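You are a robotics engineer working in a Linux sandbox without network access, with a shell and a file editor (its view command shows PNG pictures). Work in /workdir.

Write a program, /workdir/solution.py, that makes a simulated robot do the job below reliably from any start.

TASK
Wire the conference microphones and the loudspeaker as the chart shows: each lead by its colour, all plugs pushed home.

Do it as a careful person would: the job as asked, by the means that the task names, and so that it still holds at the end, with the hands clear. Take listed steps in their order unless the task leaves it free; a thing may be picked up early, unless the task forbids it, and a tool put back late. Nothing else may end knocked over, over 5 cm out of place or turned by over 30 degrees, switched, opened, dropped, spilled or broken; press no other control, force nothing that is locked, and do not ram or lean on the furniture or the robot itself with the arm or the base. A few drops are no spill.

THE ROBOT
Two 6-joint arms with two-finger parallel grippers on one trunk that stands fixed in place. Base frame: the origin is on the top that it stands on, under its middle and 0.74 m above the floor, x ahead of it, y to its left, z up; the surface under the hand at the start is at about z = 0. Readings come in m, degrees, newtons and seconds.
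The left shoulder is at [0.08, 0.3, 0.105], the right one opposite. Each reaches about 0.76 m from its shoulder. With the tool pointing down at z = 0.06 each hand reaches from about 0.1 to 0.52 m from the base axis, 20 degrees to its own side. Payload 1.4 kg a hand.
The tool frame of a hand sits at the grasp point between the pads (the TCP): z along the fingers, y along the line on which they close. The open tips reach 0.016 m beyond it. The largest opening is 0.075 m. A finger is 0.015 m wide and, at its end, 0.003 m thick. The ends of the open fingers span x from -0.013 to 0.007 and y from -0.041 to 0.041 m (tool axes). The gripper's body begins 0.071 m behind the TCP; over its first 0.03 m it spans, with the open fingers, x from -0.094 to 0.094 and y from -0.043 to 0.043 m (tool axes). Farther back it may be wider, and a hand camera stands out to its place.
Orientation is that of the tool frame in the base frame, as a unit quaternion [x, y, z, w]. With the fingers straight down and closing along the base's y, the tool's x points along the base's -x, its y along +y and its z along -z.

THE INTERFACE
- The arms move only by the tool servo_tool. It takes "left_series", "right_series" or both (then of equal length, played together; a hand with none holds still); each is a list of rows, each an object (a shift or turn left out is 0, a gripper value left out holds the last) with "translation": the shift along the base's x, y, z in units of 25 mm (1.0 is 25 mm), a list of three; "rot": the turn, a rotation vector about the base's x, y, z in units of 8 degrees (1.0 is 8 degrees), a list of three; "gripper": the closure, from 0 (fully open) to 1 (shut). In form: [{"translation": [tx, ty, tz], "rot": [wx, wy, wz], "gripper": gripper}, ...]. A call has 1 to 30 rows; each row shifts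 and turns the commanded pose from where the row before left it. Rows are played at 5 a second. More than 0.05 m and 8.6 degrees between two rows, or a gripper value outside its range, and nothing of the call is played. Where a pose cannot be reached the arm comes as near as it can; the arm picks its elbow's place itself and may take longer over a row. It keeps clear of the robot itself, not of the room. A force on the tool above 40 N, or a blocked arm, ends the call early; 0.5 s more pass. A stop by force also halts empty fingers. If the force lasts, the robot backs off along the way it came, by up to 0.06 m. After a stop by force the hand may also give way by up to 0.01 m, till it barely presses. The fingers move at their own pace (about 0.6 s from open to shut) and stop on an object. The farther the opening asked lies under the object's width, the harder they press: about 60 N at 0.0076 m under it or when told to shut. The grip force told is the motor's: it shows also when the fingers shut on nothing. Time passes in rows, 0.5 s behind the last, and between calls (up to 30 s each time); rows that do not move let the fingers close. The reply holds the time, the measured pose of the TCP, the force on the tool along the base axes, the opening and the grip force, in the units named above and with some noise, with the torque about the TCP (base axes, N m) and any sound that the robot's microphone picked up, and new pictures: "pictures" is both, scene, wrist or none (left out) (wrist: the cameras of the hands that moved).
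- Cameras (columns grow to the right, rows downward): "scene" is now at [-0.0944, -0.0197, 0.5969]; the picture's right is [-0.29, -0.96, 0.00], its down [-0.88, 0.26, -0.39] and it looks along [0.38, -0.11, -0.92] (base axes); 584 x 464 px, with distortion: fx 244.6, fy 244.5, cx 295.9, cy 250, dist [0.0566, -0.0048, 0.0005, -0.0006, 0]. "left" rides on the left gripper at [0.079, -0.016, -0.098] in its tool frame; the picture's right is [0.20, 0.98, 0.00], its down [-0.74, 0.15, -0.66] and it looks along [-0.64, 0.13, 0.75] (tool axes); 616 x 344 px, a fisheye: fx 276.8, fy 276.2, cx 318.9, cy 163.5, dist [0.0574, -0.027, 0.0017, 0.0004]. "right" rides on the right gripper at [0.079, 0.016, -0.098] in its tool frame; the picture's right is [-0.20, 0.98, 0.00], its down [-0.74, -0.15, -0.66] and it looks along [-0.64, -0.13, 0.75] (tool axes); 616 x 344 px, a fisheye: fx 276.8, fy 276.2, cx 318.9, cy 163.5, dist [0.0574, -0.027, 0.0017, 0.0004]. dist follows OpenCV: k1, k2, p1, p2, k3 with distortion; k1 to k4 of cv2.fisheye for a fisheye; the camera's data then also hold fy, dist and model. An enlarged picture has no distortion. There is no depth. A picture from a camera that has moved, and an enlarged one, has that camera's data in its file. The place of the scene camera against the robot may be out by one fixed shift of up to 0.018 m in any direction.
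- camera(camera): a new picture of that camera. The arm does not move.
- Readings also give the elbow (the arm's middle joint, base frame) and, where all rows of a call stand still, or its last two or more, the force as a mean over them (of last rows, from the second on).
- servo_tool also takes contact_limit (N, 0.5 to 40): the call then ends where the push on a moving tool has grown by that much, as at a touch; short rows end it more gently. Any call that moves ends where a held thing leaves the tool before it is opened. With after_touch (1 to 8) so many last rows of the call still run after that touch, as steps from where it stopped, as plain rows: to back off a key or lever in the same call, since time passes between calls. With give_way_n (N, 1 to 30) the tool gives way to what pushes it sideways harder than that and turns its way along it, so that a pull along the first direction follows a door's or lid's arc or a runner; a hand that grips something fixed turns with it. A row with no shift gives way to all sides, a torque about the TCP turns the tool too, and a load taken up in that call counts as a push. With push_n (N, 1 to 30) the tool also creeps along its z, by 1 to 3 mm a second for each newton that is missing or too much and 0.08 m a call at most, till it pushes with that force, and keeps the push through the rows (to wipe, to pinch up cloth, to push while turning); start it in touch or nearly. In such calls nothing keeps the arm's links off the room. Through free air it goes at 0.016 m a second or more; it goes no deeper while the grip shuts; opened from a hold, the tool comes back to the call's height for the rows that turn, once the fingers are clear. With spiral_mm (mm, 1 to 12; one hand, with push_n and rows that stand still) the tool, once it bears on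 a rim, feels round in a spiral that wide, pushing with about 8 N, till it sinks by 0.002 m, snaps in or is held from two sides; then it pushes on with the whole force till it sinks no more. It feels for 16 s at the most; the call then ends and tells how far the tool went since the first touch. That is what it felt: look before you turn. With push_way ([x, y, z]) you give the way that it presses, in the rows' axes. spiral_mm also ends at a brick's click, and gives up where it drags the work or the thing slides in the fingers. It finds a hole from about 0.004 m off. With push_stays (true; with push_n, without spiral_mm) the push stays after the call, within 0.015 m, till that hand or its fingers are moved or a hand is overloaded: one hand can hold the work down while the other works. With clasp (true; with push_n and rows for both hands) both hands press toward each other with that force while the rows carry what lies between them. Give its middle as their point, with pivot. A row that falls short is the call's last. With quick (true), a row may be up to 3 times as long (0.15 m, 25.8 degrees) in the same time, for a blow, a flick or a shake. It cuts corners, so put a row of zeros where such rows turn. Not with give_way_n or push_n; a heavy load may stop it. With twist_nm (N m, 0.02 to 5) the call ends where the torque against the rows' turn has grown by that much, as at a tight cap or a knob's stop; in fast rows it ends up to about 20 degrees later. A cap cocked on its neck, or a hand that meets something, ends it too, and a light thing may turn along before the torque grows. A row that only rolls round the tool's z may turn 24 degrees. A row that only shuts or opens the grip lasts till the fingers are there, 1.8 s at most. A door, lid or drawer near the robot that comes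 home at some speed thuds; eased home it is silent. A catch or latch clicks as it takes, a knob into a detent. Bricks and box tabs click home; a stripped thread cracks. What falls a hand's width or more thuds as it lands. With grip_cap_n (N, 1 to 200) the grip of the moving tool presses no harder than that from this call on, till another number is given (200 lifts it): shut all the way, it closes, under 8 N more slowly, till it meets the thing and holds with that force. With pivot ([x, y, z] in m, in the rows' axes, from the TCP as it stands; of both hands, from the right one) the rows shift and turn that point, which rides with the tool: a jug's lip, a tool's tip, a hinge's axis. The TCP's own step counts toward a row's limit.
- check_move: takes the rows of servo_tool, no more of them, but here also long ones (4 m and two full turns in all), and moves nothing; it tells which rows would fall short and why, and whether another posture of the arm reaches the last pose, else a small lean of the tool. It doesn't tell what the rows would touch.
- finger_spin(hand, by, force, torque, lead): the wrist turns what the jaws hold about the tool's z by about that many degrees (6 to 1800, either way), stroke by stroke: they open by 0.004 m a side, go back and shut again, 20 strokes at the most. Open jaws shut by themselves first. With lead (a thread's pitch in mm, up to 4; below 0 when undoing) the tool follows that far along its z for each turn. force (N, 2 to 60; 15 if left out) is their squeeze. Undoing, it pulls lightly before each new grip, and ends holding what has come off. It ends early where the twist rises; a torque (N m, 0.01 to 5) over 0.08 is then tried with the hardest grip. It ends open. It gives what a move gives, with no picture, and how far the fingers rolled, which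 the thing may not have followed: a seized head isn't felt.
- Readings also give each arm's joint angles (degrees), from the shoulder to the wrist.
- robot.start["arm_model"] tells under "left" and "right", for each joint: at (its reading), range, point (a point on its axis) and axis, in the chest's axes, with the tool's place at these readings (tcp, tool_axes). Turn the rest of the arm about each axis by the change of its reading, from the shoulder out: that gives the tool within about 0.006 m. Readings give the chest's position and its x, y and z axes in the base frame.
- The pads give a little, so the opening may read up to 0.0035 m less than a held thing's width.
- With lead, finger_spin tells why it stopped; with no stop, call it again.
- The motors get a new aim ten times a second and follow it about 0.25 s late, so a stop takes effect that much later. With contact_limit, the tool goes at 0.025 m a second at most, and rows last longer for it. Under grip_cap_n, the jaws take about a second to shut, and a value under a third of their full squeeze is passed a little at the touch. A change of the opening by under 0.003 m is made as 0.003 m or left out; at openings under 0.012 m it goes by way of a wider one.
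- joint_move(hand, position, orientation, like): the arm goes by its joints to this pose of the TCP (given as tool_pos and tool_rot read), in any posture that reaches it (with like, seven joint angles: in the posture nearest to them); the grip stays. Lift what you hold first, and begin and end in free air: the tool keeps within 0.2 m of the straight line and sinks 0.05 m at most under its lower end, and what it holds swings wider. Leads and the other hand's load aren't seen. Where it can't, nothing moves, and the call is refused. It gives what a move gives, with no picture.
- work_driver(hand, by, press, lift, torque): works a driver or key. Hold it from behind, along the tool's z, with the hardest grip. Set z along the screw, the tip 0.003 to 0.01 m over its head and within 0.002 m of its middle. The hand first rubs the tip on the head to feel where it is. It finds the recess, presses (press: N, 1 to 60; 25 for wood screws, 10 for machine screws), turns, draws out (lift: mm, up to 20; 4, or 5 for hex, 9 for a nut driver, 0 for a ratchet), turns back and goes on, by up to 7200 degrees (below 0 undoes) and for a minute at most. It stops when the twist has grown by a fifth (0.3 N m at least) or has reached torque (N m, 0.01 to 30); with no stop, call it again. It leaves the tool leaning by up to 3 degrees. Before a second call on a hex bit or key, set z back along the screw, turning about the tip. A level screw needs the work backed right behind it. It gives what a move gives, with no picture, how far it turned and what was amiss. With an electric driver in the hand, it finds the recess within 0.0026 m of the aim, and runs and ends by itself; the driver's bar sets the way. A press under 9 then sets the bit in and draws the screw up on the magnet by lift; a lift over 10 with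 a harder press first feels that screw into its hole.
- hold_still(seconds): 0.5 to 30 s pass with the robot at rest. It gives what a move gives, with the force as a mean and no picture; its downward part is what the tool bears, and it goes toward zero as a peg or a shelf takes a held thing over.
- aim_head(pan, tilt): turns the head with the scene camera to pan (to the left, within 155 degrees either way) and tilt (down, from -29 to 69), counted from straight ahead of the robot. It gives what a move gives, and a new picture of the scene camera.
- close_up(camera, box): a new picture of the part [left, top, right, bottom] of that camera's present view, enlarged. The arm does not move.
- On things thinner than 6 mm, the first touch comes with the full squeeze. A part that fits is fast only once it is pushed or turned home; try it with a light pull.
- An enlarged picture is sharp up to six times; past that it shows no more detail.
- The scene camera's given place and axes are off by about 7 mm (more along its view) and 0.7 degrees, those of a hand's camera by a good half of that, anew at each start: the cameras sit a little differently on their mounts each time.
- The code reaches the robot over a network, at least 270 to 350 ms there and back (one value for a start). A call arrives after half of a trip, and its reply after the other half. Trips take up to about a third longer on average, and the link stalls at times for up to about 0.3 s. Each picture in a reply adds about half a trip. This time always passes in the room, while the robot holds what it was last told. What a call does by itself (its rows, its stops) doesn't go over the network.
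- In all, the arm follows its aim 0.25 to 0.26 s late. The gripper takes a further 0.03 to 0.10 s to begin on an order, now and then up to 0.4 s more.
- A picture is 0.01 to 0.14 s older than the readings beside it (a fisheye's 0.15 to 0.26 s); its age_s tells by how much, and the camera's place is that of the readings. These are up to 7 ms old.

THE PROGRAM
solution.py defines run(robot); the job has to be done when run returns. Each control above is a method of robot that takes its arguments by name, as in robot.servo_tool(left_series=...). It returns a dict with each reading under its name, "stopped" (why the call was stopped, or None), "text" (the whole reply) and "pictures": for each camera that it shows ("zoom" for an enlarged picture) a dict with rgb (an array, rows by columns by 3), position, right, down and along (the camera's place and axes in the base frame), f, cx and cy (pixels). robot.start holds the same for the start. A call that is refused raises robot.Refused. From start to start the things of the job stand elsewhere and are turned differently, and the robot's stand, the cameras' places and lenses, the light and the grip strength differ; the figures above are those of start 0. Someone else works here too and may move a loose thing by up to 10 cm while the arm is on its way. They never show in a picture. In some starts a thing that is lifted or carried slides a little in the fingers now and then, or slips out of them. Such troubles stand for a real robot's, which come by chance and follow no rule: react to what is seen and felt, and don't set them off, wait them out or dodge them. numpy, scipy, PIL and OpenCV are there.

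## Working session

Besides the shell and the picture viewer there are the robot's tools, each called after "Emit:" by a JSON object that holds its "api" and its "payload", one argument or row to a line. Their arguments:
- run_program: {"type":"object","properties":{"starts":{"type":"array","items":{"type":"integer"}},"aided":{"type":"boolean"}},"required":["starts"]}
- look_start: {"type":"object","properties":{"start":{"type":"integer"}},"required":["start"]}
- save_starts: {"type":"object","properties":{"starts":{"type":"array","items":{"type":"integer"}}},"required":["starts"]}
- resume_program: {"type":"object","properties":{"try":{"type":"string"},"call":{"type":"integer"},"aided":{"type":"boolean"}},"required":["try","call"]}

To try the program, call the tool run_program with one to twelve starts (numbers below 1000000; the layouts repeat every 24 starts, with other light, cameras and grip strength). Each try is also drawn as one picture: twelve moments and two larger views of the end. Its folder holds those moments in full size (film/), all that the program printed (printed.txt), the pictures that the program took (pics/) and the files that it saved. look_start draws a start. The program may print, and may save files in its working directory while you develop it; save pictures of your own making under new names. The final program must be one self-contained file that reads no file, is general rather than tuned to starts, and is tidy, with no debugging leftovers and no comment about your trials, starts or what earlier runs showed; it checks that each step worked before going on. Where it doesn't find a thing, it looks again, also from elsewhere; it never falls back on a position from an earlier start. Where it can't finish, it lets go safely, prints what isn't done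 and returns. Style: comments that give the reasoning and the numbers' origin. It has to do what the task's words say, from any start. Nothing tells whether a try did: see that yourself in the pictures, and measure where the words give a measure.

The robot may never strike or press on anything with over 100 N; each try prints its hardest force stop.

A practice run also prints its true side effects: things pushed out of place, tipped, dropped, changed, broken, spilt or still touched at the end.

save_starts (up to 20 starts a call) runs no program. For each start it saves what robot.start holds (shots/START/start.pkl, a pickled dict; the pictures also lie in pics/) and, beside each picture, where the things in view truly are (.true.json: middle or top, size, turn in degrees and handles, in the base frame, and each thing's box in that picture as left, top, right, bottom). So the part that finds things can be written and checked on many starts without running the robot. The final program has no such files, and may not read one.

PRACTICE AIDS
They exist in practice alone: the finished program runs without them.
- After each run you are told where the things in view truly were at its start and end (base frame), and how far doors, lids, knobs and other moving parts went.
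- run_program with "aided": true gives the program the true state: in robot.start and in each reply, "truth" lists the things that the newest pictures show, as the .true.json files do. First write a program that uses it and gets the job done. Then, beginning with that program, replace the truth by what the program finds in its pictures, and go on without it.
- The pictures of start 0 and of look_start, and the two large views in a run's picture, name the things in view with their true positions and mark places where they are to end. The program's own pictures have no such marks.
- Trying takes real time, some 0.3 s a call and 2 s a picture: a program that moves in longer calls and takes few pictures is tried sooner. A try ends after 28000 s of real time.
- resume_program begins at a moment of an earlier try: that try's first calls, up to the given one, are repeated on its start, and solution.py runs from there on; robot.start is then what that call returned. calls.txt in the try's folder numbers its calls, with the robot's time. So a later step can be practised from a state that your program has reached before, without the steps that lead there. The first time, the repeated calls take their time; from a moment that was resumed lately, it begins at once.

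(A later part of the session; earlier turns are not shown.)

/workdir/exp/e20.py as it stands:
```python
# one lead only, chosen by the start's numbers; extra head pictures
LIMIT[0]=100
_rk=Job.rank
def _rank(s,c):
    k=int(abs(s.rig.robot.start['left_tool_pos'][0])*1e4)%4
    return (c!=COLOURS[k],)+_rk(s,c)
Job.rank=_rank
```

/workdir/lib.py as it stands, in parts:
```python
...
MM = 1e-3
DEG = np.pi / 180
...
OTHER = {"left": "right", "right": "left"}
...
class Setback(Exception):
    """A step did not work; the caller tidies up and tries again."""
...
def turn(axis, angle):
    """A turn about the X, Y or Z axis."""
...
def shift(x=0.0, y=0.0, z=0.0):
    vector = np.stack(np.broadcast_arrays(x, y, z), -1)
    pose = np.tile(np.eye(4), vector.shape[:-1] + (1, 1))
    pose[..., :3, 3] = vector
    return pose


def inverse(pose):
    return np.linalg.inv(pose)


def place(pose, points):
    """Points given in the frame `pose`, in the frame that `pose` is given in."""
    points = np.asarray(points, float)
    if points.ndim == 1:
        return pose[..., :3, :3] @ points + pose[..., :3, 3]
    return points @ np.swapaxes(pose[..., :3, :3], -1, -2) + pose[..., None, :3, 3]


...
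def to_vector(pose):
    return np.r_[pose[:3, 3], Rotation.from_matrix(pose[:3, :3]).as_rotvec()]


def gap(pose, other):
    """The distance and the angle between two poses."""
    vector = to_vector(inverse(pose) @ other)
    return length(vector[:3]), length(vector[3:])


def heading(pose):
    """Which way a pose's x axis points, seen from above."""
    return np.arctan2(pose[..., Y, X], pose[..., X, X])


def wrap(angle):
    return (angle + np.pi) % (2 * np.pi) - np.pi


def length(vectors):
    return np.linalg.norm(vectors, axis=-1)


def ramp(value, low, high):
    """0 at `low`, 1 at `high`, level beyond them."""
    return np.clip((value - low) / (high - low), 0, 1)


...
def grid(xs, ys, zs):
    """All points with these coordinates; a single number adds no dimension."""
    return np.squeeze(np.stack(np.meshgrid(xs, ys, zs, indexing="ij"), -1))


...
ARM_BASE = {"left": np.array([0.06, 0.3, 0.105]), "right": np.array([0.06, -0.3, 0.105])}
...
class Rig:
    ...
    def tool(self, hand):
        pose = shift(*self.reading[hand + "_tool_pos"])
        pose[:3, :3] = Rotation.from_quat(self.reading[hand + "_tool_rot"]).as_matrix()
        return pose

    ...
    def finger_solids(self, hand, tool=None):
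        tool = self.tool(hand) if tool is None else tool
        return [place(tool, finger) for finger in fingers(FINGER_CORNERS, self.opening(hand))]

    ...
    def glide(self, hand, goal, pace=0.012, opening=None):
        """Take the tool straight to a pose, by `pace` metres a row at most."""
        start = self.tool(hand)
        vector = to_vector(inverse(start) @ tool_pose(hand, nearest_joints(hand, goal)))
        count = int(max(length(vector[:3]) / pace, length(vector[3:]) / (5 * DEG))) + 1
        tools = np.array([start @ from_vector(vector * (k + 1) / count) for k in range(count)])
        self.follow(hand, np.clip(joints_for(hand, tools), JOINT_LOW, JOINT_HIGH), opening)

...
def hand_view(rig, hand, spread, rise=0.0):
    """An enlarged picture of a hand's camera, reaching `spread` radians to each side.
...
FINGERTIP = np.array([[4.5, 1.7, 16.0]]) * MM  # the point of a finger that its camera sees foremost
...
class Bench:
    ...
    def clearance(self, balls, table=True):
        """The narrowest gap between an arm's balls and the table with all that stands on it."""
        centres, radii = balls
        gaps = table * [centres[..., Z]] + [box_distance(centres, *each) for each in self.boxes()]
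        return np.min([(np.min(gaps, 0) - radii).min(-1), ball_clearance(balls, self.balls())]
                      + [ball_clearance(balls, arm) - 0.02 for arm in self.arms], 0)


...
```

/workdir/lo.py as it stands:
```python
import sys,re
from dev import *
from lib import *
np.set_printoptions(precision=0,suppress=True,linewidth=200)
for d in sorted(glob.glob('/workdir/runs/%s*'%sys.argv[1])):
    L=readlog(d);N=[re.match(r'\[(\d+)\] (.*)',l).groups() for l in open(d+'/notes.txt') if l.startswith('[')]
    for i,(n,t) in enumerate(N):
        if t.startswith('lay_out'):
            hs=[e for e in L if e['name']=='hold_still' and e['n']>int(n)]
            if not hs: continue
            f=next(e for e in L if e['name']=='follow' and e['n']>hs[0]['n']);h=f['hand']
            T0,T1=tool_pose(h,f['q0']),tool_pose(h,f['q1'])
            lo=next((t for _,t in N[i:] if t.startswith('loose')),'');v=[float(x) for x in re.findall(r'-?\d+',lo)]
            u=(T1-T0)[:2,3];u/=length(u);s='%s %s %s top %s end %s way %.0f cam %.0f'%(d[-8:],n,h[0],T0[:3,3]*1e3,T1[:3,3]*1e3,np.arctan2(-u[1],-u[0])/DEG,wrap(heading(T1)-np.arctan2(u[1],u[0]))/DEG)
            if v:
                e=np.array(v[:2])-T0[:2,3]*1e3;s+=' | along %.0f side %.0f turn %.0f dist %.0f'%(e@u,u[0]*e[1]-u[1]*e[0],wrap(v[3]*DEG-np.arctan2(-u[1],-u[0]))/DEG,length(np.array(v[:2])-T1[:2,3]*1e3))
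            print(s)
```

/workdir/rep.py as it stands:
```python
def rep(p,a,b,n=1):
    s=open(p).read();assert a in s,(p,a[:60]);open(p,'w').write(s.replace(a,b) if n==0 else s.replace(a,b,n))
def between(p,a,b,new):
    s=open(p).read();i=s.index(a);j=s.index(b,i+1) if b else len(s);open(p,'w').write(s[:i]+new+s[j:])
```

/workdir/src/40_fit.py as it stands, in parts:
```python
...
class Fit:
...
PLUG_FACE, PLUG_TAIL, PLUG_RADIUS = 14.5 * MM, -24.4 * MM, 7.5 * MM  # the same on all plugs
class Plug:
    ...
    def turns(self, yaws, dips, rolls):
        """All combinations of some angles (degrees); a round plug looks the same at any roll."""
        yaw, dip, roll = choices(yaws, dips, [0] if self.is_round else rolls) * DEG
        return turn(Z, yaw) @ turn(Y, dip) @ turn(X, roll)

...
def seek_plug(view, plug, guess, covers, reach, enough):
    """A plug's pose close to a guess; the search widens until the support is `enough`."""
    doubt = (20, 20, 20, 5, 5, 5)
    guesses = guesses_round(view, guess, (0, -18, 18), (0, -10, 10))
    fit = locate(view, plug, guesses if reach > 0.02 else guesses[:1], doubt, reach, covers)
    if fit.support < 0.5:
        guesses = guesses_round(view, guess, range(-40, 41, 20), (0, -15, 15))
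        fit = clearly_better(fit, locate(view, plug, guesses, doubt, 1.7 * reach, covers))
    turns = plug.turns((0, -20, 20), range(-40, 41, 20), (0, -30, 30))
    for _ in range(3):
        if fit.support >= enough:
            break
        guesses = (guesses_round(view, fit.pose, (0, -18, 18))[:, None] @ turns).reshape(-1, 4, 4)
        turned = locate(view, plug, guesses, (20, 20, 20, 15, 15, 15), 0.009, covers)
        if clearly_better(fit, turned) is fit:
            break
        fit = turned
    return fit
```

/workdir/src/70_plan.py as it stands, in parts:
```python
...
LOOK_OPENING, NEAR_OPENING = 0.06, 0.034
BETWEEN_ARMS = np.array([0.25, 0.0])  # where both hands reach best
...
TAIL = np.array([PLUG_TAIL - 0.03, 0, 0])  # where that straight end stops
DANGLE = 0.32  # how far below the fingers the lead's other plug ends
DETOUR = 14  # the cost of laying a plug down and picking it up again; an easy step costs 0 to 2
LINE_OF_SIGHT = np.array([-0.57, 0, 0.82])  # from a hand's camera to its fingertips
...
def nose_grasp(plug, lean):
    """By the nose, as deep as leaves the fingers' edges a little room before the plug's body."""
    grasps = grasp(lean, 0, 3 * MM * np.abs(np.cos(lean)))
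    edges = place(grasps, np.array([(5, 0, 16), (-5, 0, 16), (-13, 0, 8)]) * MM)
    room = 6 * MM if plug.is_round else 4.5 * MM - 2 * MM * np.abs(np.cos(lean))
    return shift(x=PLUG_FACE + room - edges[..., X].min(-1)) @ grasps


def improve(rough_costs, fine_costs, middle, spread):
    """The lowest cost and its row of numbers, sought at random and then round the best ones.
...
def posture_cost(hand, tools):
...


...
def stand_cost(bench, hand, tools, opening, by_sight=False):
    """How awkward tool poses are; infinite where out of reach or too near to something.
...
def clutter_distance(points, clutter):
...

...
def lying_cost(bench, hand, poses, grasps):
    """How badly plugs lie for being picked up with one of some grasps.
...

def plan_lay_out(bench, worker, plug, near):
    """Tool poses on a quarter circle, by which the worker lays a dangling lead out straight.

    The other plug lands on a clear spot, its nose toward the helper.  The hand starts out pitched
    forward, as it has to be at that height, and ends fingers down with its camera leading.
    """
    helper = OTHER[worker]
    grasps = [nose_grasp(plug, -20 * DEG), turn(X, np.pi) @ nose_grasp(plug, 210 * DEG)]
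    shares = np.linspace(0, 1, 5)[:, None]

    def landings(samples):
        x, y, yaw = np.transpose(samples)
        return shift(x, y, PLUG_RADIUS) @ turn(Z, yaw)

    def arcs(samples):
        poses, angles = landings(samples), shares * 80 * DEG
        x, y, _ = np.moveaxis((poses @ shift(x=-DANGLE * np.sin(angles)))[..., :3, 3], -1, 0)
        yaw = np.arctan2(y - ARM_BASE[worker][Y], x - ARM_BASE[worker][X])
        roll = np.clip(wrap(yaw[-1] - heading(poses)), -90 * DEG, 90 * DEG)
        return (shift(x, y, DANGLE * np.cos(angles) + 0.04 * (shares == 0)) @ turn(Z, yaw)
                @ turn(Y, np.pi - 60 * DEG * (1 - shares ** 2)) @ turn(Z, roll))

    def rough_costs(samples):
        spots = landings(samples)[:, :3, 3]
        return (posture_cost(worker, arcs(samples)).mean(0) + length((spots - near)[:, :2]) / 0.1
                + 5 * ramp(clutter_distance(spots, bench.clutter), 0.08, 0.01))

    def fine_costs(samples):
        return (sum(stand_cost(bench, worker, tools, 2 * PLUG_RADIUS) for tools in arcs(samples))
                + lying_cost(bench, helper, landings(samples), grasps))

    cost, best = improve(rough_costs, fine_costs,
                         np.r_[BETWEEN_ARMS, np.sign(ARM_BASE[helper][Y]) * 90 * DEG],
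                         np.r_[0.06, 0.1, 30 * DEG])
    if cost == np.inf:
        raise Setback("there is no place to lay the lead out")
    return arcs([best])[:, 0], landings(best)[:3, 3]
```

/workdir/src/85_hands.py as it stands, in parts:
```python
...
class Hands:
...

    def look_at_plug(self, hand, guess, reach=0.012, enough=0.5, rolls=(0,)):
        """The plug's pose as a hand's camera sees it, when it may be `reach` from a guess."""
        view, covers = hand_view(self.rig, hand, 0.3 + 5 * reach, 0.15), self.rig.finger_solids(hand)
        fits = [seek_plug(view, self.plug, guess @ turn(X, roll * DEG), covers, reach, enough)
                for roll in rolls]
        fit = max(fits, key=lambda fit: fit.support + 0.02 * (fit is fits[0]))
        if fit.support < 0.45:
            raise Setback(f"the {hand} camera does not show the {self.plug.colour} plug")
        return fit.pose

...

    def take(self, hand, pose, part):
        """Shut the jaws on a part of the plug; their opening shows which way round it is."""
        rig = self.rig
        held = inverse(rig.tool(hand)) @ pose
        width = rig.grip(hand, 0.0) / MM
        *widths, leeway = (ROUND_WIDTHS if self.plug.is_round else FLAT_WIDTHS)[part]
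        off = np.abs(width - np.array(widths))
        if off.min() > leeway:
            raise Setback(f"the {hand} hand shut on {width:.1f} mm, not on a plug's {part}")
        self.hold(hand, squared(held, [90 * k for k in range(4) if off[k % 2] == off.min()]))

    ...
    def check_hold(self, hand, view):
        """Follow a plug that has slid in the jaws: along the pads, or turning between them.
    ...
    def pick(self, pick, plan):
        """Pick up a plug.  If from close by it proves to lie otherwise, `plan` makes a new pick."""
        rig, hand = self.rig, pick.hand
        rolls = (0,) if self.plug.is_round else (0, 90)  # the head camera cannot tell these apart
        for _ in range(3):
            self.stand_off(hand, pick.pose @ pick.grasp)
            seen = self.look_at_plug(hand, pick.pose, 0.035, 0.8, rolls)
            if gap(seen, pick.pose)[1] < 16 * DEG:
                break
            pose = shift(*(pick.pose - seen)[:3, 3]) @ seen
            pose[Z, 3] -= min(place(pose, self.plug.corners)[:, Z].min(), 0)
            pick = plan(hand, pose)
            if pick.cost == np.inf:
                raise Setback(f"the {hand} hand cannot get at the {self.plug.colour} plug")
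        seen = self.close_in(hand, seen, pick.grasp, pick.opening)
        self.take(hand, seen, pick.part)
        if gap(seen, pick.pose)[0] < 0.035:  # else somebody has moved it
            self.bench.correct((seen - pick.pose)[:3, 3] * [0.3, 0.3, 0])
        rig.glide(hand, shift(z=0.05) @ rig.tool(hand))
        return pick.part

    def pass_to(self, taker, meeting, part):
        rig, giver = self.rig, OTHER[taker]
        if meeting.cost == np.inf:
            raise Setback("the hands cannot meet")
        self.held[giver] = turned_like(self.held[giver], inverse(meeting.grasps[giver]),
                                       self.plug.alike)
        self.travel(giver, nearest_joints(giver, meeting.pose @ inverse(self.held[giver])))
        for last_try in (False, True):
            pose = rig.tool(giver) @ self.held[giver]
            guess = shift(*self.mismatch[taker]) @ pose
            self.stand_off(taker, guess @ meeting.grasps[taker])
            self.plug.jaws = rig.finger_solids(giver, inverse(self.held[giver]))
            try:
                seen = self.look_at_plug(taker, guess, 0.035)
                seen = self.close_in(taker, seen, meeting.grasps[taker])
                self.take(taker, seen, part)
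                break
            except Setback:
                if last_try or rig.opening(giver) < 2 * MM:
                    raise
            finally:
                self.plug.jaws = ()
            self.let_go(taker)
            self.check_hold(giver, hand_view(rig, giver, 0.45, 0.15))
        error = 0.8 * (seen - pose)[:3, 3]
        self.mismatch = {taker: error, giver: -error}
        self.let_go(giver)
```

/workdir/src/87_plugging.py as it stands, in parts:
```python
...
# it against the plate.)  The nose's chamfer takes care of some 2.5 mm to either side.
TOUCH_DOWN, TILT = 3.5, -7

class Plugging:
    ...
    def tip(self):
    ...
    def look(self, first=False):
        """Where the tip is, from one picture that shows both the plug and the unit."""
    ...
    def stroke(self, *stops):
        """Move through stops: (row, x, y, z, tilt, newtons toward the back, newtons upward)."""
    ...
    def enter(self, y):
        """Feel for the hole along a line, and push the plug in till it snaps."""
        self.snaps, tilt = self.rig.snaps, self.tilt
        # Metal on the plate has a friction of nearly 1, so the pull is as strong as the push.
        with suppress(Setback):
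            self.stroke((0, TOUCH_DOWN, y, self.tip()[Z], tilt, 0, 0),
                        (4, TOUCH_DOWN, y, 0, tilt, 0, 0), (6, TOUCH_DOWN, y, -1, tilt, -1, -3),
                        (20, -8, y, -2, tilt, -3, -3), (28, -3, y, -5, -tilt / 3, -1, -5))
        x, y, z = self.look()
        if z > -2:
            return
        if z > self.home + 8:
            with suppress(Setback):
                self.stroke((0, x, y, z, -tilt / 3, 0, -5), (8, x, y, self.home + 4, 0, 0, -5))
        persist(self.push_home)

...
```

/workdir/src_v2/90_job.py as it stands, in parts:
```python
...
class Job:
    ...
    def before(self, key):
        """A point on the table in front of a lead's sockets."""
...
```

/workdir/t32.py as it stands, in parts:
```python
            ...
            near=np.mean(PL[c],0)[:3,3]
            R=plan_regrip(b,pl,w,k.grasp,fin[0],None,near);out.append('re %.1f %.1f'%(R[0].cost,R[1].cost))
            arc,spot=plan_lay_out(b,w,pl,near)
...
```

View /workdir/v/a.png

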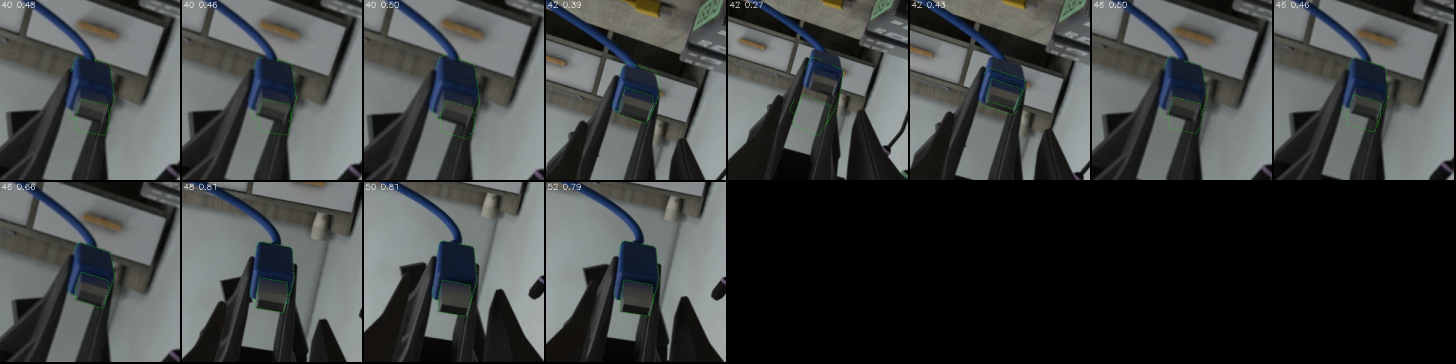

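```bash
cd /workdir && python3 - <<'E'
from rep import rep,between
p='src/40_fit.py'
rep(p,"turns = plug.turns((0, -20, 20), range(-40, 41, 20), (0, -30, 30))","turns = plug.turns((0, -18, 18), (0, -10, 10, -22, 22, -40, 40), (0, -30, 30))")
p='src/70_plan.py'
rep(p,"    room = 6 * MM if plug.is_round else 4.5 * MM - 2 * MM * np.abs(np.cos(lean))\n","    room = 7 * MM if plug.is_round else 4.5 * MM\n")
rep(p,"DANGLE = 0.32  # how far below the fingers the lead's other plug ends\n","""# The way of a hand that lays a lead out: how far behind the place where the far plug is to end,
# and how high.  That plug hangs 0.3 m below the hand; it is set down, and then drawn straight.
LAY_OUT = np.array([(-0.12, 0.37), (-0.08, 0.28), (0.05, 0.2), (0.17, 0.1), (0.29, 0.06)])
""")
between(p,'def plan_lay_out',None,'''def plan_lay_out(bench, worker, plug, near):
    """The tool poses by which the worker lays a lead out, and the spot where its far plug ends.

    That is a clear spot, and the plug's nose points toward the helper.  The hand starts out pitched
    forward, as it has to be at that height, and ends fingers down with its camera leading.
    """
    helper = OTHER[worker]
    grasps = [turn(X, np.pi) @ nose_grasp(plug, 210 * DEG)]
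    behind, heights = LAY_OUT.T[..., None]

    def landings(samples):
        x, y, yaw = np.transpose(samples)
        return shift(x, y, PLUG_RADIUS) @ turn(Z, yaw)

    def ways(samples):
        poses = landings(samples)
        x, y, _ = np.moveaxis((poses @ shift(x=-behind))[..., :3, 3], -1, 0)
        yaw = np.arctan2(y - ARM_BASE[worker][Y], x - ARM_BASE[worker][X])
        roll = np.clip(wrap(yaw[-1] - heading(poses)), -98 * DEG, 98 * DEG)
        return (shift(x, y, heights) @ turn(Z, yaw)
                @ turn(Y, np.pi - 60 * DEG * ramp(heights, 0.06, 0.34)) @ turn(Z, roll))

    def rough_costs(samples):
        track = place(landings(samples), grid([0, -0.03, 0.03, 0.06], 0, 0))
        return (posture_cost(worker, ways(samples)).mean(0) + length(track[:, 0] - near) / 0.1
                + 6 * ramp(clutter_distance(track, bench.clutter), 0.07, 0.01).mean(1))

    def fine_costs(samples):
        cable = place(landings(samples), grid([0, -0.08, -0.16, -0.24], 0, 0))
        return (sum(stand_cost(bench, worker, tools, 2 * PLUG_RADIUS) for tools in ways(samples))
                + 6 * ramp(bench.clearance((cable, np.zeros(4)), table=False), 0.12, 0.02)
                + lying_cost(bench, helper, landings(samples), grasps))

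    cost, best = improve(rough_costs, fine_costs,
                         np.r_[BETWEEN_ARMS, np.sign(ARM_BASE[helper][Y]) * 90 * DEG],
                         np.r_[0.06, 0.12, 30 * DEG])
    if cost == np.inf:
        raise Setback("there is no place to lay the lead out")
    return ways([best])[:, 0], landings(best)[:3, 3]
''')
p='src/85_hands.py'
between(p,'    def look_at_plug','    def take(','''    def look_at_plug(self, hand, guess, reach=0.012, enough=0.7, rolls=(0,)):
        """The plug's fit in a hand's camera, when it may be `reach` from a guess."""
        view, covers = hand_view(self.rig, hand, 0.3 + 5 * reach, 0.15), self.rig.finger_solids(hand)
        fits = [seek_plug(view, self.plug, guess @ turn(X, roll * DEG), covers, reach, enough)
                for roll in rolls]
        fit = max(fits, key=lambda fit: fit.support + 0.02 * (fit is fits[0]))
        if fit.support < 0.4:
            raise Setback(f"the {hand} camera does not show the {self.plug.colour} plug")
        return fit

    def track(self, hand, before):
        """Look again after a short move.

        A poor fit, as with the cable right behind the plug, is mostly wrong in size and thus in
        distance.  That is therefore weighed against what the fit before has said.
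        """
        fit = self.look_at_plug(hand, before.pose)
        eye = (self.rig.tool(hand) @ self.rig.mount[hand])[:3, 3]
        ray = fit.pose[:3, 3] - eye
        doubt = 0.8 * ramp(before.support - fit.support, 0.03, 0.2)
        pose = shift(*doubt * ray * (length(before.pose[:3, 3] - eye) / length(ray) - 1)) @ fit.pose
        if np.any(np.greater(gap(before.pose, pose), (0.03, 40 * DEG))):
            raise Setback(f"the plug has moved away from the {hand} hand")
        return Fit(pose, max(fit.support, before.support - 0.04))

    def close_in(self, hand, seen, hold, opening=NEAR_OPENING):
        """Steer the open jaws round a plug that was `seen` from afar; gives its pose."""
        rig, tips = self.rig, shift(z=FINGERTIP[0, Z])
        self.engaged.add(hand)
        fit = Fit(seen.pose, seen.support - 0.15)
        for back, play in ((0.02, (5 * MM, 0.11 * opening, 6 * MM)), (0, (2 * MM, 3 * MM, 2 * MM))):
            for patience in (0.8, 1, 1.25, 1.5):
                rig.glide(hand, fit.pose @ hold @ shift(z=-back), opening=opening)
                fit = self.track(hand, fit)
                miss = inverse(rig.tool(hand) @ tips) @ fit.pose @ hold @ shift(z=-back) @ tips
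                miss = max(*np.abs(miss[:3, 3]) / play, length(to_vector(miss)[3:]) / (6 * DEG))
                if miss < patience:
                    break
            if miss > 2.2:
                raise Setback(f"the {hand} hand does not get to the plug")
        return fit.pose

''')
rep(p,'''            if gap(seen, pick.pose)[1] < 16 * DEG:
                break
            pose = shift(*(pick.pose - seen)[:3, 3]) @ seen
''','''            if gap(seen.pose, pick.pose)[1] < 16 * DEG:
                break
            pose = shift(*(pick.pose - seen.pose)[:3, 3]) @ seen.pose
''')
rep(p,'''            self.check_hold(giver, hand_view(rig, giver, 0.45, 0.15))
''','''            with suppress(Setback):  # a plug that is held by its nose may be hidden by the fingers
                self.check_hold(giver, hand_view(rig, giver, 0.45, 0.15))
''')
p='src/87_plugging.py'
rep(p,'TOUCH_DOWN, TILT = 3.5, -7','TOUCH_DOWN, TILT = 6.5, -6')
between(p,'        # Metal on the plate has','        x, y, z = self.look()\n        if z > -2','''        x, _, z = self.tip()
        with suppress(Setback):
            self.stroke((0, x, y, z, tilt, 0, 0), (4, TOUCH_DOWN, y, -1, tilt, 0, 0),
                        (7, TOUCH_DOWN, y, -2, tilt, 0.5, -3))
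        x, aside, z = self.look()
        # Metal on the plate has a friction of nearly 1, so the pull is as strong as the push.
        if z > -2 and x > -1:
            with suppress(Setback):
                self.stroke((0, x, aside, -1, tilt, 0, -3), (6, 0, y, -2, tilt, -1.5, -3),
                            (16, -7, y, -3, tilt, -3.5, -3), (24, -3, y, -5, -tilt / 3, -1, -5))
''')
rep(p,'''-1, -5))
        x, y, z = self.look()''','''-1, -5))
            x, y, z = self.look()''')
E
./build.sh exp/dbg.py exp/e19.py exp/e20.py; sed -i "s/out.append('re %.1f %.1f'%(R\[0\].cost,R\[1\].cost))/out.append('re %.1f'%R.cost)/" t32.py; for s in 0 9 20 23; do python3 t32.py $s; done | sed -E 's/lean //g; s/ d-0//; s/\| wait[^|]*//; s/ +/ /g' | cut -c1-150
```

```text
0 w l 1,3 r 4,inf | pick 0.0 20 nose inf | re 0.8 | out [28 21 1] y-103 B 0.0 210 | meet 0.2 [37 19 12] y-76 d1 L13 2s
0 r l 3,1 r 3,1 | pick 0.0 20 nose 2.5 | re 1.7 | out [27 -2 1] y-89 B 0.0 210 | meet 1.2 [29 -2 12] y-132 d2 L13 3s
0 b l 3,inf r 3,3 | pick 0.0 20 nose 5.3 | re 1.5 | out [ 27 -14 1] y93 B 0.0 210 | meet 0.4 [ 37 -19 12] y76 d-9 L14 2s
0 y l inf,inf r 3,3 | pick 0.0 20 nose inf | re 2.0 | out [ 27 -24 1] y100 B 0.0 210 | meet 0.6 [ 38 -33 12] y50 d-9 L13 2s
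9 w l 1,3 r 5,inf | pick 0.0 20 nose inf | re 1.5 | out [27 24 1] y-101 B 0.0 210 | meet 0.2 [39 25 12] y-65 d-4 L13 2s
9 r l 3,1 r 3,2 | pick 0.0 20 nose inf | re 1.2 | out [28 12 1] y-91 B 0.0 210 | meet 0.8 [35 4 13] y-100 d-4 L14 2s
9 b l 3,inf r 3,3 | pick 0.0 20 nose 3.9 | re 1.3 | out [ 28 -13 1] y91 B 0.0 210 | meet 1.1 [29 -8 12] y119 d-5 L13 2s
9 y l inf,inf r 3,3 | pick 1.9 350 nose inf | re 4.7 | out [ 26 -23 1] y100 B 0.0 210 | meet 0.4 [ 39 -30 12] y58 d-5 L13 3s
20 w l 2,5 r inf,inf | pick 0.0 20 nose inf | re 6.6 | out [28 24 1] y-117 B 0.0 210 | meet 0.8 [43 22 12] y-82 d-4 L16 3s
20 r l 3,1 r inf,inf | pick 0.0 20 nose inf | re 5.3 | out [28 24 1] y-116 B 0.0 210 | meet 0.4 [32 10 12] y-92 d-4 L13 3s
20 b l 3,3 r inf,inf | pick 0.0 20 nose 1.5 | re 2.0 | out [27 18 1] y-129 B 0.0 210 | meet 0.4 [32 8 12] y-96 d-6 L14 2s
20 y l 3,3 r inf,inf | pick 0.0 20 nose 9.2 | re 2.0 | out [25 7 1] y-132 B 0.0 210 | meet 1.0 [16 -5 12] y-157 d-7 L13 2s
23 w l 2,4 r inf,inf | pick 0.3 20 nose inf | re 5.3 | out [27 24 1] y-114 B 0.0 210 | meet 0.8 [46 24 12] y-87 d-0 L14 3s
23 r l 3,1 r inf,inf | pick 0.0 20 nose inf | re 4.0 | out [28 23 1] y-119 B 0.0 210 | meet 0.4 [33 11 12] y-90 d-3 L13 2s
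23 b l 3,3 r inf,inf | pick 0.0 20 nose 3.8 | re 3.0 | out [25 11 1] y-135 B 0.0 210 | meet 0.5 [36 7 12] y-96 d-8 L13 2s
23 y l 3,3 r inf,inf | pick 1.0 0 nose 2.3 | re 6.8 | out [16 -1 1] y-101 B 1.5 198 | meet 1.1 [12 -3 12] y-158 d-3 L13 4s
```

Emit:
{"api": "run_program", "payload": {
  "starts": [0,1,2,3,5,9,20,23]
}}

```text
start 0: the program ran to its end; ended at 333 s after 169 calls; force stops 0; side effects: none; picture: runs/034_start0/film.png
truly, at the start (base frame, m): white lead middle [0.245, 0.212, 0.003]; white plug middle [0.341, 0.229, 0.008], turned -102.0 degrees; white plug middle [0.327, 0.158, 0.008], turned -102.0 degrees; red lead middle [0.225, 0.022, 0.003]; red plug middle [0.322, 0.015, 0.008], turned -116.0 degrees; red plug middle [0.29, -0.05, 0.008], turned -116.0 degrees; blue lead middle [0.231, -0.159, 0.003]; blue plug middle [0.317, -0.114, 0.008], turned -85.0 degrees; blue plug middle [0.324, -0.186, 0.008], turned -85.0 degrees; yellow lead middle [0.261, -0.361, 0.003]; yellow plug middle [0.335, -0.299, 0.008], turned -72.0 degrees; yellow plug middle [0.357, -0.368, 0.008], turned -72.0 degrees; loudspeaker middle [0.501, 0.245, 0.076], turned -90.0 degrees; guest microphone middle [0.462, -0.241, 0.115], turned -88.0 degrees; clerk microphone middle [0.482, -0.395, 0.115], turned -80.0 degrees; control unit middle [0.455, 0.08, 0.021], turned -93.0 degrees
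truly, at the end (base frame, m): white lead middle [0.245, 0.212, 0.003]; white plug middle [0.341, 0.229, 0.008], turned -102.0 degrees; white plug middle [0.327, 0.158, 0.008], turned -102.0 degrees; red lead middle [0.225, 0.022, 0.003]; red plug middle [0.322, 0.015, 0.008], turned -116.0 degrees; red plug middle [0.29, -0.05, 0.008], turned -116.0 degrees; blue lead middle [0.447, -0.184, 0.11]; blue plug middle [0.434, -0.134, 0.055], turned 1.0 degrees; blue plug middle [0.432, -0.208, 0.055], turned -178.0 degrees; yellow lead middle [0.261, -0.361, 0.003]; yellow plug middle [0.335, -0.299, 0.008], turned -72.0 degrees; yellow plug middle [0.357, -0.368, 0.008], turned -72.0 degrees; guest microphone middle [0.462, -0.241, 0.115], turned -88.0 degrees; loudspeaker middle [0.501, 0.245, 0.076], turned -90.0 degrees; clerk microphone middle [0.482, -0.395, 0.115], turned -80.0 degrees; chair microphone middle [0.463, -0.1, 0.115], turned -90.0 degrees

start 1: the program ran to its end; ended at 344 s after 163 calls; force stops 0; side effects: none; picture: runs/034_start1/film.png
truly, at the start (base frame, m): white lead middle [0.189, 0.273, 0.003]; white plug middle [0.281, 0.306, 0.008], turned -92.0 degrees; white plug middle [0.278, 0.234, 0.008], turned -92.0 degrees; red lead middle [0.219, 0.085, 0.006]; red plug middle [0.307, 0.132, 0.008], turned -84.0 degrees; red plug middle [0.309, 0.061, 0.008], turned -82.0 degrees; blue lead middle [0.237, -0.045, 0.005]; blue plug middle [0.332, -0.021, 0.008], turned -95.0 degrees; blue plug middle [0.322, -0.091, 0.008], turned -97.0 degrees; yellow lead middle [0.256, -0.285, 0.003]; yellow plug middle [0.308, -0.204, 0.008], turned -55.0 degrees; yellow plug middle [0.349, -0.263, 0.008], turned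 -55.0 degrees; loudspeaker middle [0.472, 0.301, 0.076], turned -88.0 degrees; clerk microphone middle [0.459, -0.357, 0.115], turned -89.0 degrees; control unit middle [0.463, 0.13, 0.021], turned -90.0 degrees; guest microphone middle [0.463, -0.2, 0.115], turned -90.0 degrees
truly, at the end (base frame, m): white lead middle [0.189, 0.273, 0.003]; white plug middle [0.281, 0.306, 0.008], turned -92.0 degrees; white plug middle [0.278, 0.234, 0.008], turned -92.0 degrees; red lead middle [0.219, 0.085, 0.006]; red plug middle [0.307, 0.132, 0.008], turned -84.0 degrees; red plug middle [0.308, 0.063, 0.008], turned -81.0 degrees; blue lead middle [0.237, -0.045, 0.005]; blue plug middle [0.33, -0.02, 0.008], turned -96.0 degrees; blue plug middle [0.322, -0.091, 0.008], turned -96.0 degrees; yellow lead middle [0.341, -0.298, 0.01]; yellow plug middle [0.288, -0.294, 0.011], turned 2.0 degrees; yellow plug middle [0.296, -0.187, 0.008], turned 38.0 degrees; loudspeaker middle [0.472, 0.301, 0.076], turned -88.0 degrees; clerk microphone middle [0.459, -0.357, 0.115], turned -89.0 degrees; guest microphone middle [0.463, -0.2, 0.115], turned -90.0 degrees; control unit middle [0.463, 0.13, 0.021], turned -90.0 degrees

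start 2: the program ran to its end; ended at 201 s after 99 calls; force stops 0; side effects: none; picture: runs/034_start2/film.png
truly, at the start (base frame, m): white lead middle [0.197, 0.165, 0.004]; white plug middle [0.26, 0.239, 0.008], turned -62.0 degrees; white plug middle [0.295, 0.177, 0.007], turned -62.0 degrees; red lead middle [0.208, 0.093, 0.005]; red plug middle [0.303, 0.108, 0.008], turned -103.0 degrees; red plug middle [0.287, 0.038, 0.008], turned -103.0 degrees; blue lead middle [0.221, -0.103, 0.003]; blue plug middle [0.29, -0.036, 0.008], turned -68.0 degrees; blue plug middle [0.317, -0.103, 0.008], turned -68.0 degrees; yellow lead middle [0.247, -0.295, 0.003]; yellow plug middle [0.343, -0.308, 0.008], turned -120.0 degrees; yellow plug middle [0.307, -0.37, 0.008], turned -120.0 degrees; loudspeaker middle [0.459, 0.308, 0.076], turned -86.0 degrees; clerk microphone middle [0.485, -0.35, 0.115], turned -92.0 degrees; guest microphone middle [0.458, -0.197, 0.115], turned -84.0 degrees; control unit middle [0.46, 0.141, 0.021], turned -87.0 degrees
truly, at the end (base frame, m): white lead middle [0.197, 0.165, 0.004]; white plug middle [0.26, 0.239, 0.008], turned -62.0 degrees; white plug middle [0.295, 0.177, 0.007], turned -62.0 degrees; red lead middle [0.208, 0.093, 0.005]; red plug middle [0.303, 0.108, 0.008], turned -103.0 degrees; red plug middle [0.287, 0.038, 0.008], turned -103.0 degrees; blue lead middle [0.492, -0.216, 0.065]; blue plug middle [0.368, -0.21, 0.025], turned -52.0 degrees; blue plug middle [0.473, -0.272, 0.014], turned -55.0 degrees; yellow lead middle [0.246, -0.296, 0.003]; yellow plug middle [0.343, -0.308, 0.008], turned -119.0 degrees; yellow plug middle [0.307, -0.37, 0.008], turned -120.0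 degrees; guest microphone middle [0.458, -0.197, 0.115], turned -84.0 degrees; chair microphone middle [0.463, -0.05, 0.115], turned -90.0 degrees; clerk microphone middle [0.485, -0.35, 0.115], turned -92.0 degrees; control unit middle [0.46, 0.141, 0.021], turned -87.0 degrees

start 3: the program ran to its end; ended at 214 s after 106 calls; force stops 0; side effects: none; picture: runs/034_start3/film.png
truly, at the start (base frame, m): white lead middle [0.186, 0.178, 0.003]; white plug middle [0.275, 0.218, 0.008], turned -87.0 degrees; white plug middle [0.278, 0.146, 0.008], turned -87.0 degrees; red lead middle [0.236, 0.019, 0.003]; red plug middle [0.309, 0.082, 0.008], turned -71.0 degrees; red plug middle [0.332, 0.014, 0.008], turned -71.0 degrees; blue lead middle [0.218, -0.132, 0.003]; blue plug middle [0.308, -0.095, 0.008], turned -90.0 degrees; blue plug middle [0.308, -0.167, 0.008], turned -90.0 degrees; yellow lead middle [0.233, -0.309, 0.003]; yellow plug middle [0.327, -0.286, 0.008], turned -99.0 degrees; yellow plug middle [0.317, -0.358, 0.008], turned -98.0 degrees; loudspeaker middle [0.518, 0.249, 0.076], turned -79.0 degrees; guest microphone middle [0.463, -0.25, 0.115], turned -90.0 degrees; clerk microphone middle [0.46, -0.389, 0.115], turned -88.0 degrees; control unit middle [0.463, 0.08, 0.021], turned -90.0 degrees
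truly, at the end (base frame, m): white lead middle [0.186, 0.178, 0.003]; white plug middle [0.275, 0.218, 0.008], turned -87.0 degrees; white plug middle [0.278, 0.146, 0.008], turned -87.0 degrees; red lead middle [0.236, 0.019, 0.003]; red plug middle [0.309, 0.082, 0.008], turned -71.0 degrees; red plug middle [0.332, 0.014, 0.008], turned -71.0 degrees; blue lead middle [0.285, -0.201, 0.004]; blue plug middle [0.183, -0.166, 0.008], turned -100.0 degrees; blue plug middle [0.288, -0.158, 0.011], turned -179.0 degrees; yellow lead middle [0.233, -0.309, 0.003]; yellow plug middle [0.327, -0.286, 0.008], turned -99.0 degrees; yellow plug middle [0.317, -0.358, 0.008], turned -98.0 degrees; guest microphone middle [0.463, -0.25, 0.115], turned -90.0 degrees; loudspeaker middle [0.518, 0.249, 0.076], turned -79.0 degrees; clerk microphone middle [0.46, -0.389, 0.115], turned -88.0 degrees; chair microphone middle [0.461, -0.099, 0.115], turned -90.0 degrees

start 5: the program ran to its end; ended at 363 s after 163 calls; force stops 0; side effects: none; picture: runs/034_start5/film.png
truly, at the start (base frame, m): white lead middle [0.224, 0.293, 0.003]; white plug middle [0.32, 0.313, 0.008], turned -100.0 degrees; white plug middle [0.308, 0.242, 0.008], turned -99.0 degrees; red lead middle [0.249, 0.106, 0.003]; red plug middle [0.344, 0.125, 0.008], turned -100.0 degrees; red plug middle [0.331, 0.054, 0.008], turned -100.0 degrees; blue lead middle [0.204, -0.133, 0.005]; blue plug middle [0.278, -0.071, 0.008], turned -73.0 degrees; blue plug middle [0.3, -0.141, 0.008], turned -73.0 degrees; yellow lead middle [0.247, -0.227, 0.003]; yellow plug middle [0.344, -0.23, 0.008], turned -114.0 degrees; yellow plug middle [0.314, -0.296, 0.008], turned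 -114.0 degrees; loudspeaker middle [0.484, 0.304, 0.076], turned -94.0 degrees; clerk microphone middle [0.456, -0.344, 0.115], turned -91.0 degrees; control unit middle [0.463, 0.13, 0.021], turned -90.0 degrees; guest microphone middle [0.463, -0.2, 0.115], turned -90.0 degrees
truly, at the end (base frame, m): white lead middle [0.226, 0.295, 0.003]; white plug middle [0.32, 0.313, 0.008], turned -100.0 degrees; white plug middle [0.311, 0.261, 0.008], turned -89.0 degrees; red lead middle [0.365, 0.003, 0.091]; red plug middle [0.431, -0.021, 0.055], turned 177.0 degrees; red plug middle [0.292, 0.036, 0.012], turned -105.0 degrees; blue lead middle [0.204, -0.133, 0.005]; blue plug middle [0.278, -0.072, 0.008], turned -73.0 degrees; blue plug middle [0.3, -0.141, 0.008], turned -73.0 degrees; yellow lead middle [0.247, -0.227, 0.003]; yellow plug middle [0.344, -0.23, 0.008], turned -114.0 degrees; yellow plug middle [0.314, -0.296, 0.008], turned -114.0 degrees; loudspeaker middle [0.484, 0.304, 0.076], turned -94.0 degrees; clerk microphone middle [0.456, -0.344, 0.115], turned -91.0 degrees; guest microphone middle [0.463, -0.2, 0.115], turned -90.0 degrees; control unit middle [0.463, 0.13, 0.021], turned -90.0 degrees

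start 9: the program ran to its end; ended at 251 s after 123 calls; force stops 0; side effects: none; picture: runs/034_start9/film.png
truly, at the start (base frame, m): white lead middle [0.252, 0.3, 0.003]; white plug middle [0.337, 0.349, 0.008], turned -82.0 degrees; white plug middle [0.348, 0.278, 0.008], turned -82.0 degrees; red lead middle [0.221, 0.089, 0.003]; red plug middle [0.292, 0.154, 0.008], turned -69.0 degrees; red plug middle [0.318, 0.087, 0.008], turned -69.0 degrees; blue lead middle [0.204, -0.128, 0.003]; blue plug middle [0.293, -0.091, 0.008], turned -89.0 degrees; blue plug middle [0.294, -0.163, 0.008], turned -89.0 degrees; yellow lead middle [0.172, -0.301, 0.003]; yellow plug middle [0.264, -0.27, 0.008], turned -93.0 degrees; yellow plug middle [0.26, -0.342, 0.008], turned -93.0 degrees; loudspeaker middle [0.478, 0.304, 0.076], turned -84.0 degrees; clerk microphone middle [0.478, -0.359, 0.115], turned -97.0 degrees; guest microphone middle [0.463, -0.2, 0.115], turned -90.0 degrees; control unit middle [0.463, 0.13, 0.021], turned -90.0 degrees
truly, at the end (base frame, m): white lead middle [0.252, 0.3, 0.003]; white plug middle [0.337, 0.349, 0.008], turned -82.0 degrees; white plug middle [0.348, 0.278, 0.008], turned -82.0 degrees; red lead middle [0.221, 0.089, 0.003]; red plug middle [0.292, 0.154, 0.008], turned -69.0 degrees; red plug middle [0.318, 0.087, 0.008], turned -69.0 degrees; blue lead middle [0.424, -0.036, 0.092]; blue plug middle [0.337, 0.012, 0.016], turned -131.0 degrees; blue plug middle [0.423, -0.081, 0.055], turned -176.0 degrees; yellow lead middle [0.172, -0.301, 0.003]; yellow plug middle [0.264, -0.27, 0.008], turned -93.0 degrees; yellow plug middle [0.26, -0.342, 0.008], turned -93.0 degrees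; loudspeaker middle [0.478, 0.304, 0.076], turned -84.0 degrees; clerk microphone middle [0.478, -0.359, 0.115], turned -97.0 degrees; guest microphone middle [0.463, -0.2, 0.115], turned -90.0 degrees; control unit middle [0.463, 0.13, 0.021], turned -90.0 degrees

start 20: the program ran to its end; ended at 143 s after 71 calls; force stops 0; side effects: none; picture: runs/034_start20/film.png
truly, at the start (base frame, m): white lead middle [0.465, 0.451, 0.003]; white plug middle [0.546, 0.396, 0.008], turned -145.0 degrees; white plug middle [0.487, 0.356, 0.008], turned -145.0 degrees; red lead middle [0.387, 0.332, 0.003]; red plug middle [0.477, 0.298, 0.008], turned -132.0 degrees; red plug middle [0.429, 0.245, 0.008], turned -132.0 degrees; blue lead middle [0.243, 0.266, 0.003]; blue plug middle [0.31, 0.196, 0.008], turned -158.0 degrees; blue plug middle [0.243, 0.169, 0.008], turned -158.0 degrees; yellow lead middle [0.192, 0.103, 0.003]; yellow plug middle [0.281, 0.06, 0.008], turned -139.0 degrees; yellow plug middle [0.227, 0.013, 0.008], turned -139.0 degrees; control unit middle [0.561, 0.189, 0.021], turned -135.0 degrees; chair microphone middle [0.433, 0.062, 0.115], turned -135.0 degrees; clerk microphone middle [0.272, -0.184, 0.115], turned -134.0 degrees; loudspeaker middle [0.702, 0.276, 0.076], turned -137.0 degrees
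truly, at the end (base frame, m): white lead middle [0.459, 0.334, 0.004]; white plug middle [0.525, 0.381, 0.008], turned -83.0 degrees; white plug middle [0.564, 0.336, 0.008], turned -70.0 degrees; red lead middle [0.387, 0.332, 0.003]; red plug middle [0.477, 0.298, 0.008], turned -132.0 degrees; red plug middle [0.429, 0.245, 0.008], turned -132.0 degrees; blue lead middle [0.243, 0.266, 0.003]; blue plug middle [0.31, 0.196, 0.008], turned -158.0 degrees; blue plug middle [0.243, 0.169, 0.008], turned -158.0 degrees; yellow lead middle [0.192, 0.103, 0.003]; yellow plug middle [0.281, 0.06, 0.008], turned -139.0 degrees; yellow plug middle [0.227, 0.013, 0.008], turned -139.0 degrees; clerk microphone middle [0.272, -0.184, 0.115], turned -134.0 degrees; guest microphone middle [0.327, -0.045, 0.115], turned -135.0 degrees; chair microphone middle [0.433, 0.062, 0.115], turned -135.0 degrees; control unit middle [0.561, 0.189, 0.021], turned -135.0 degrees

start 23: the program ran to its end; ended at 394 s after 180 calls; force stops 0; side effects: none; picture: runs/034_start23/film.png
truly, at the start (base frame, m): white lead middle [0.479, 0.446, 0.003]; white plug middle [0.537, 0.366, 0.008], turned -165.0 degrees; white plug middle [0.467, 0.348, 0.008], turned -165.0 degrees; red lead middle [0.331, 0.301, 0.003]; red plug middle [0.422, 0.269, 0.008], turned -131.0 degrees; red plug middle [0.375, 0.215, 0.008], turned -131.0 degrees; blue lead middle [0.2, 0.129, 0.003]; blue plug middle [0.291, 0.096, 0.008], turned -131.0 degrees; blue plug middle [0.243, 0.042, 0.008], turned -131.0 degrees; yellow lead middle [0.086, 0.016, 0.003]; yellow plug middle [0.183, 0.014, 0.008], turned -113.0 degrees; yellow plug middle [0.154, -0.052, 0.008],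 turned -113.0 degrees; clerk microphone middle [0.232, -0.159, 0.115], turned -144.0 degrees; control unit middle [0.561, 0.189, 0.021], turned -135.0 degrees; guest microphone middle [0.325, -0.041, 0.115], turned -131.0 degrees; chair microphone middle [0.433, 0.062, 0.115], turned -135.0 degrees
truly, at the end (base frame, m): white lead middle [0.479, 0.446, 0.003]; white plug middle [0.537, 0.366, 0.008], turned -165.0 degrees; white plug middle [0.467, 0.348, 0.008], turned -165.0 degrees; red lead middle [0.331, 0.301, 0.003]; red plug middle [0.422, 0.269, 0.008], turned -131.0 degrees; red plug middle [0.375, 0.215, 0.008], turned -131.0 degrees; blue lead middle [0.2, 0.129, 0.003]; blue plug middle [0.291, 0.096, 0.008], turned -131.0 degrees; blue plug middle [0.243, 0.042, 0.008], turned -131.0 degrees; yellow lead middle [0.249, -0.111, 0.11]; yellow plug middle [0.242, -0.115, 0.055], turned -54.0 degrees; yellow plug middle [0.281, -0.048, 0.055], turned 139.0 degrees; clerk microphone middle [0.232, -0.159, 0.115], turned -144.0 degrees; guest microphone middle [0.325, -0.041, 0.115], turned -132.0 degrees; chair microphone middle [0.433, 0.062, 0.115], turned -135.0 degrees; control unit middle [0.561, 0.189, 0.021], turned -135.0 degrees
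```

```bash
cd /workdir; python3 summ.py 034; python3 lo.py 034
```

```text
== 0 L0
   28:b Pr>>OPlTI!111H>I!154H 
   END 2 t=328
== 1 L1
   28:y Pr>>OOPlTInnnnLL  [74] far yellow plug cannot be got at [146] yellow plug does not snap into GUEST OUT
   END 0 t=339
== 2 L2
   28:b Pr>>OPlTLL  [84] hands are in each other's way
   END 0 t=195
== 3 L3
   28:b Pr>>OPlTLL  [88] there is no free way for right arm
   END 0 t=210
== 5 L5
   28:r Pl>>OOOPrTI!120H>L  [69] far red plug cannot be got at [77] far red plug cannot be got at [148] left arm does not reach
   END 1 t=359
== 9 L9
   28:b Pr>>OPlTI!102H>L  [111] hands cannot meet
   END 1 t=247
== 20 L20
   31:w Pl>L  [57] plug has moved away from right hand
   END 0 t=139
== 23 L23
   31:y Pl>>OOPrOPrTI!124!129H>I!166H  [69] far yellow plug cannot be got at [79] far right hand cannot get at yellow plug
   END 2 t=389
4_start0 67 r top [ 99. -68. 372.] end [ 324. -413.   60.] way 123 cam -48 | along 182 side 7 turn 35 dist 229
4_start1 68 r top [125. -74. 369.] end [ 309. -435.   58.] way 117 cam -48 | along 197 side -11 turn 39 dist 208
4_start1 76 r top [281. -85. 370.] end [ 253. -494.   59.] way 86 cam -34 | along 121 side -3 turn 25 dist 289
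4_start2 66 r top [277. -72. 368.] end [ 340. -472.   59.] way 99 cam -33 | along 151 side -32 turn 26 dist 257
_start23 63 l top [ 213. -166.  363.] end [359. 216.  65.] way -111 cam -0 | along 124 side 20 turn -8 dist 286
_start23 71 l top [ 139. -126.  365.] end [209. 276.  67.] way -100 cam 0 | along 136 side 24 turn -5 dist 273
_start23 82 l top [ 148. -130.  363.] end [328. 237.  66.] way -116 cam 6 | along 141 side 43 turn -16 dist 272
4_start3 69 r top [218.  38. 371.] end [ -79. -247.   58.] way 44 cam 17 | along 129 side 37 turn -23 dist 285
4_start5 63 l top [157. -84. 374.] end [206. 322.  60.] way -97 cam 7 | along 260 side -9 turn -5 dist 149
4_start5 71 l top [278. -52. 366.] end [286. 359.  61.] way -91 cam 8 | along 194 side -4 turn -11 dist 217
4_start5 79 l top [245. -63. 369.] end [206. 344.  61.] way -85 cam 3 | along 228 side -0 turn -17 dist 181
4_start9 64 r top [289.  90. 368.] end [ 316. -324.   61.] way 94 cam -1 | along 121 side -38 turn 11 dist 297
```

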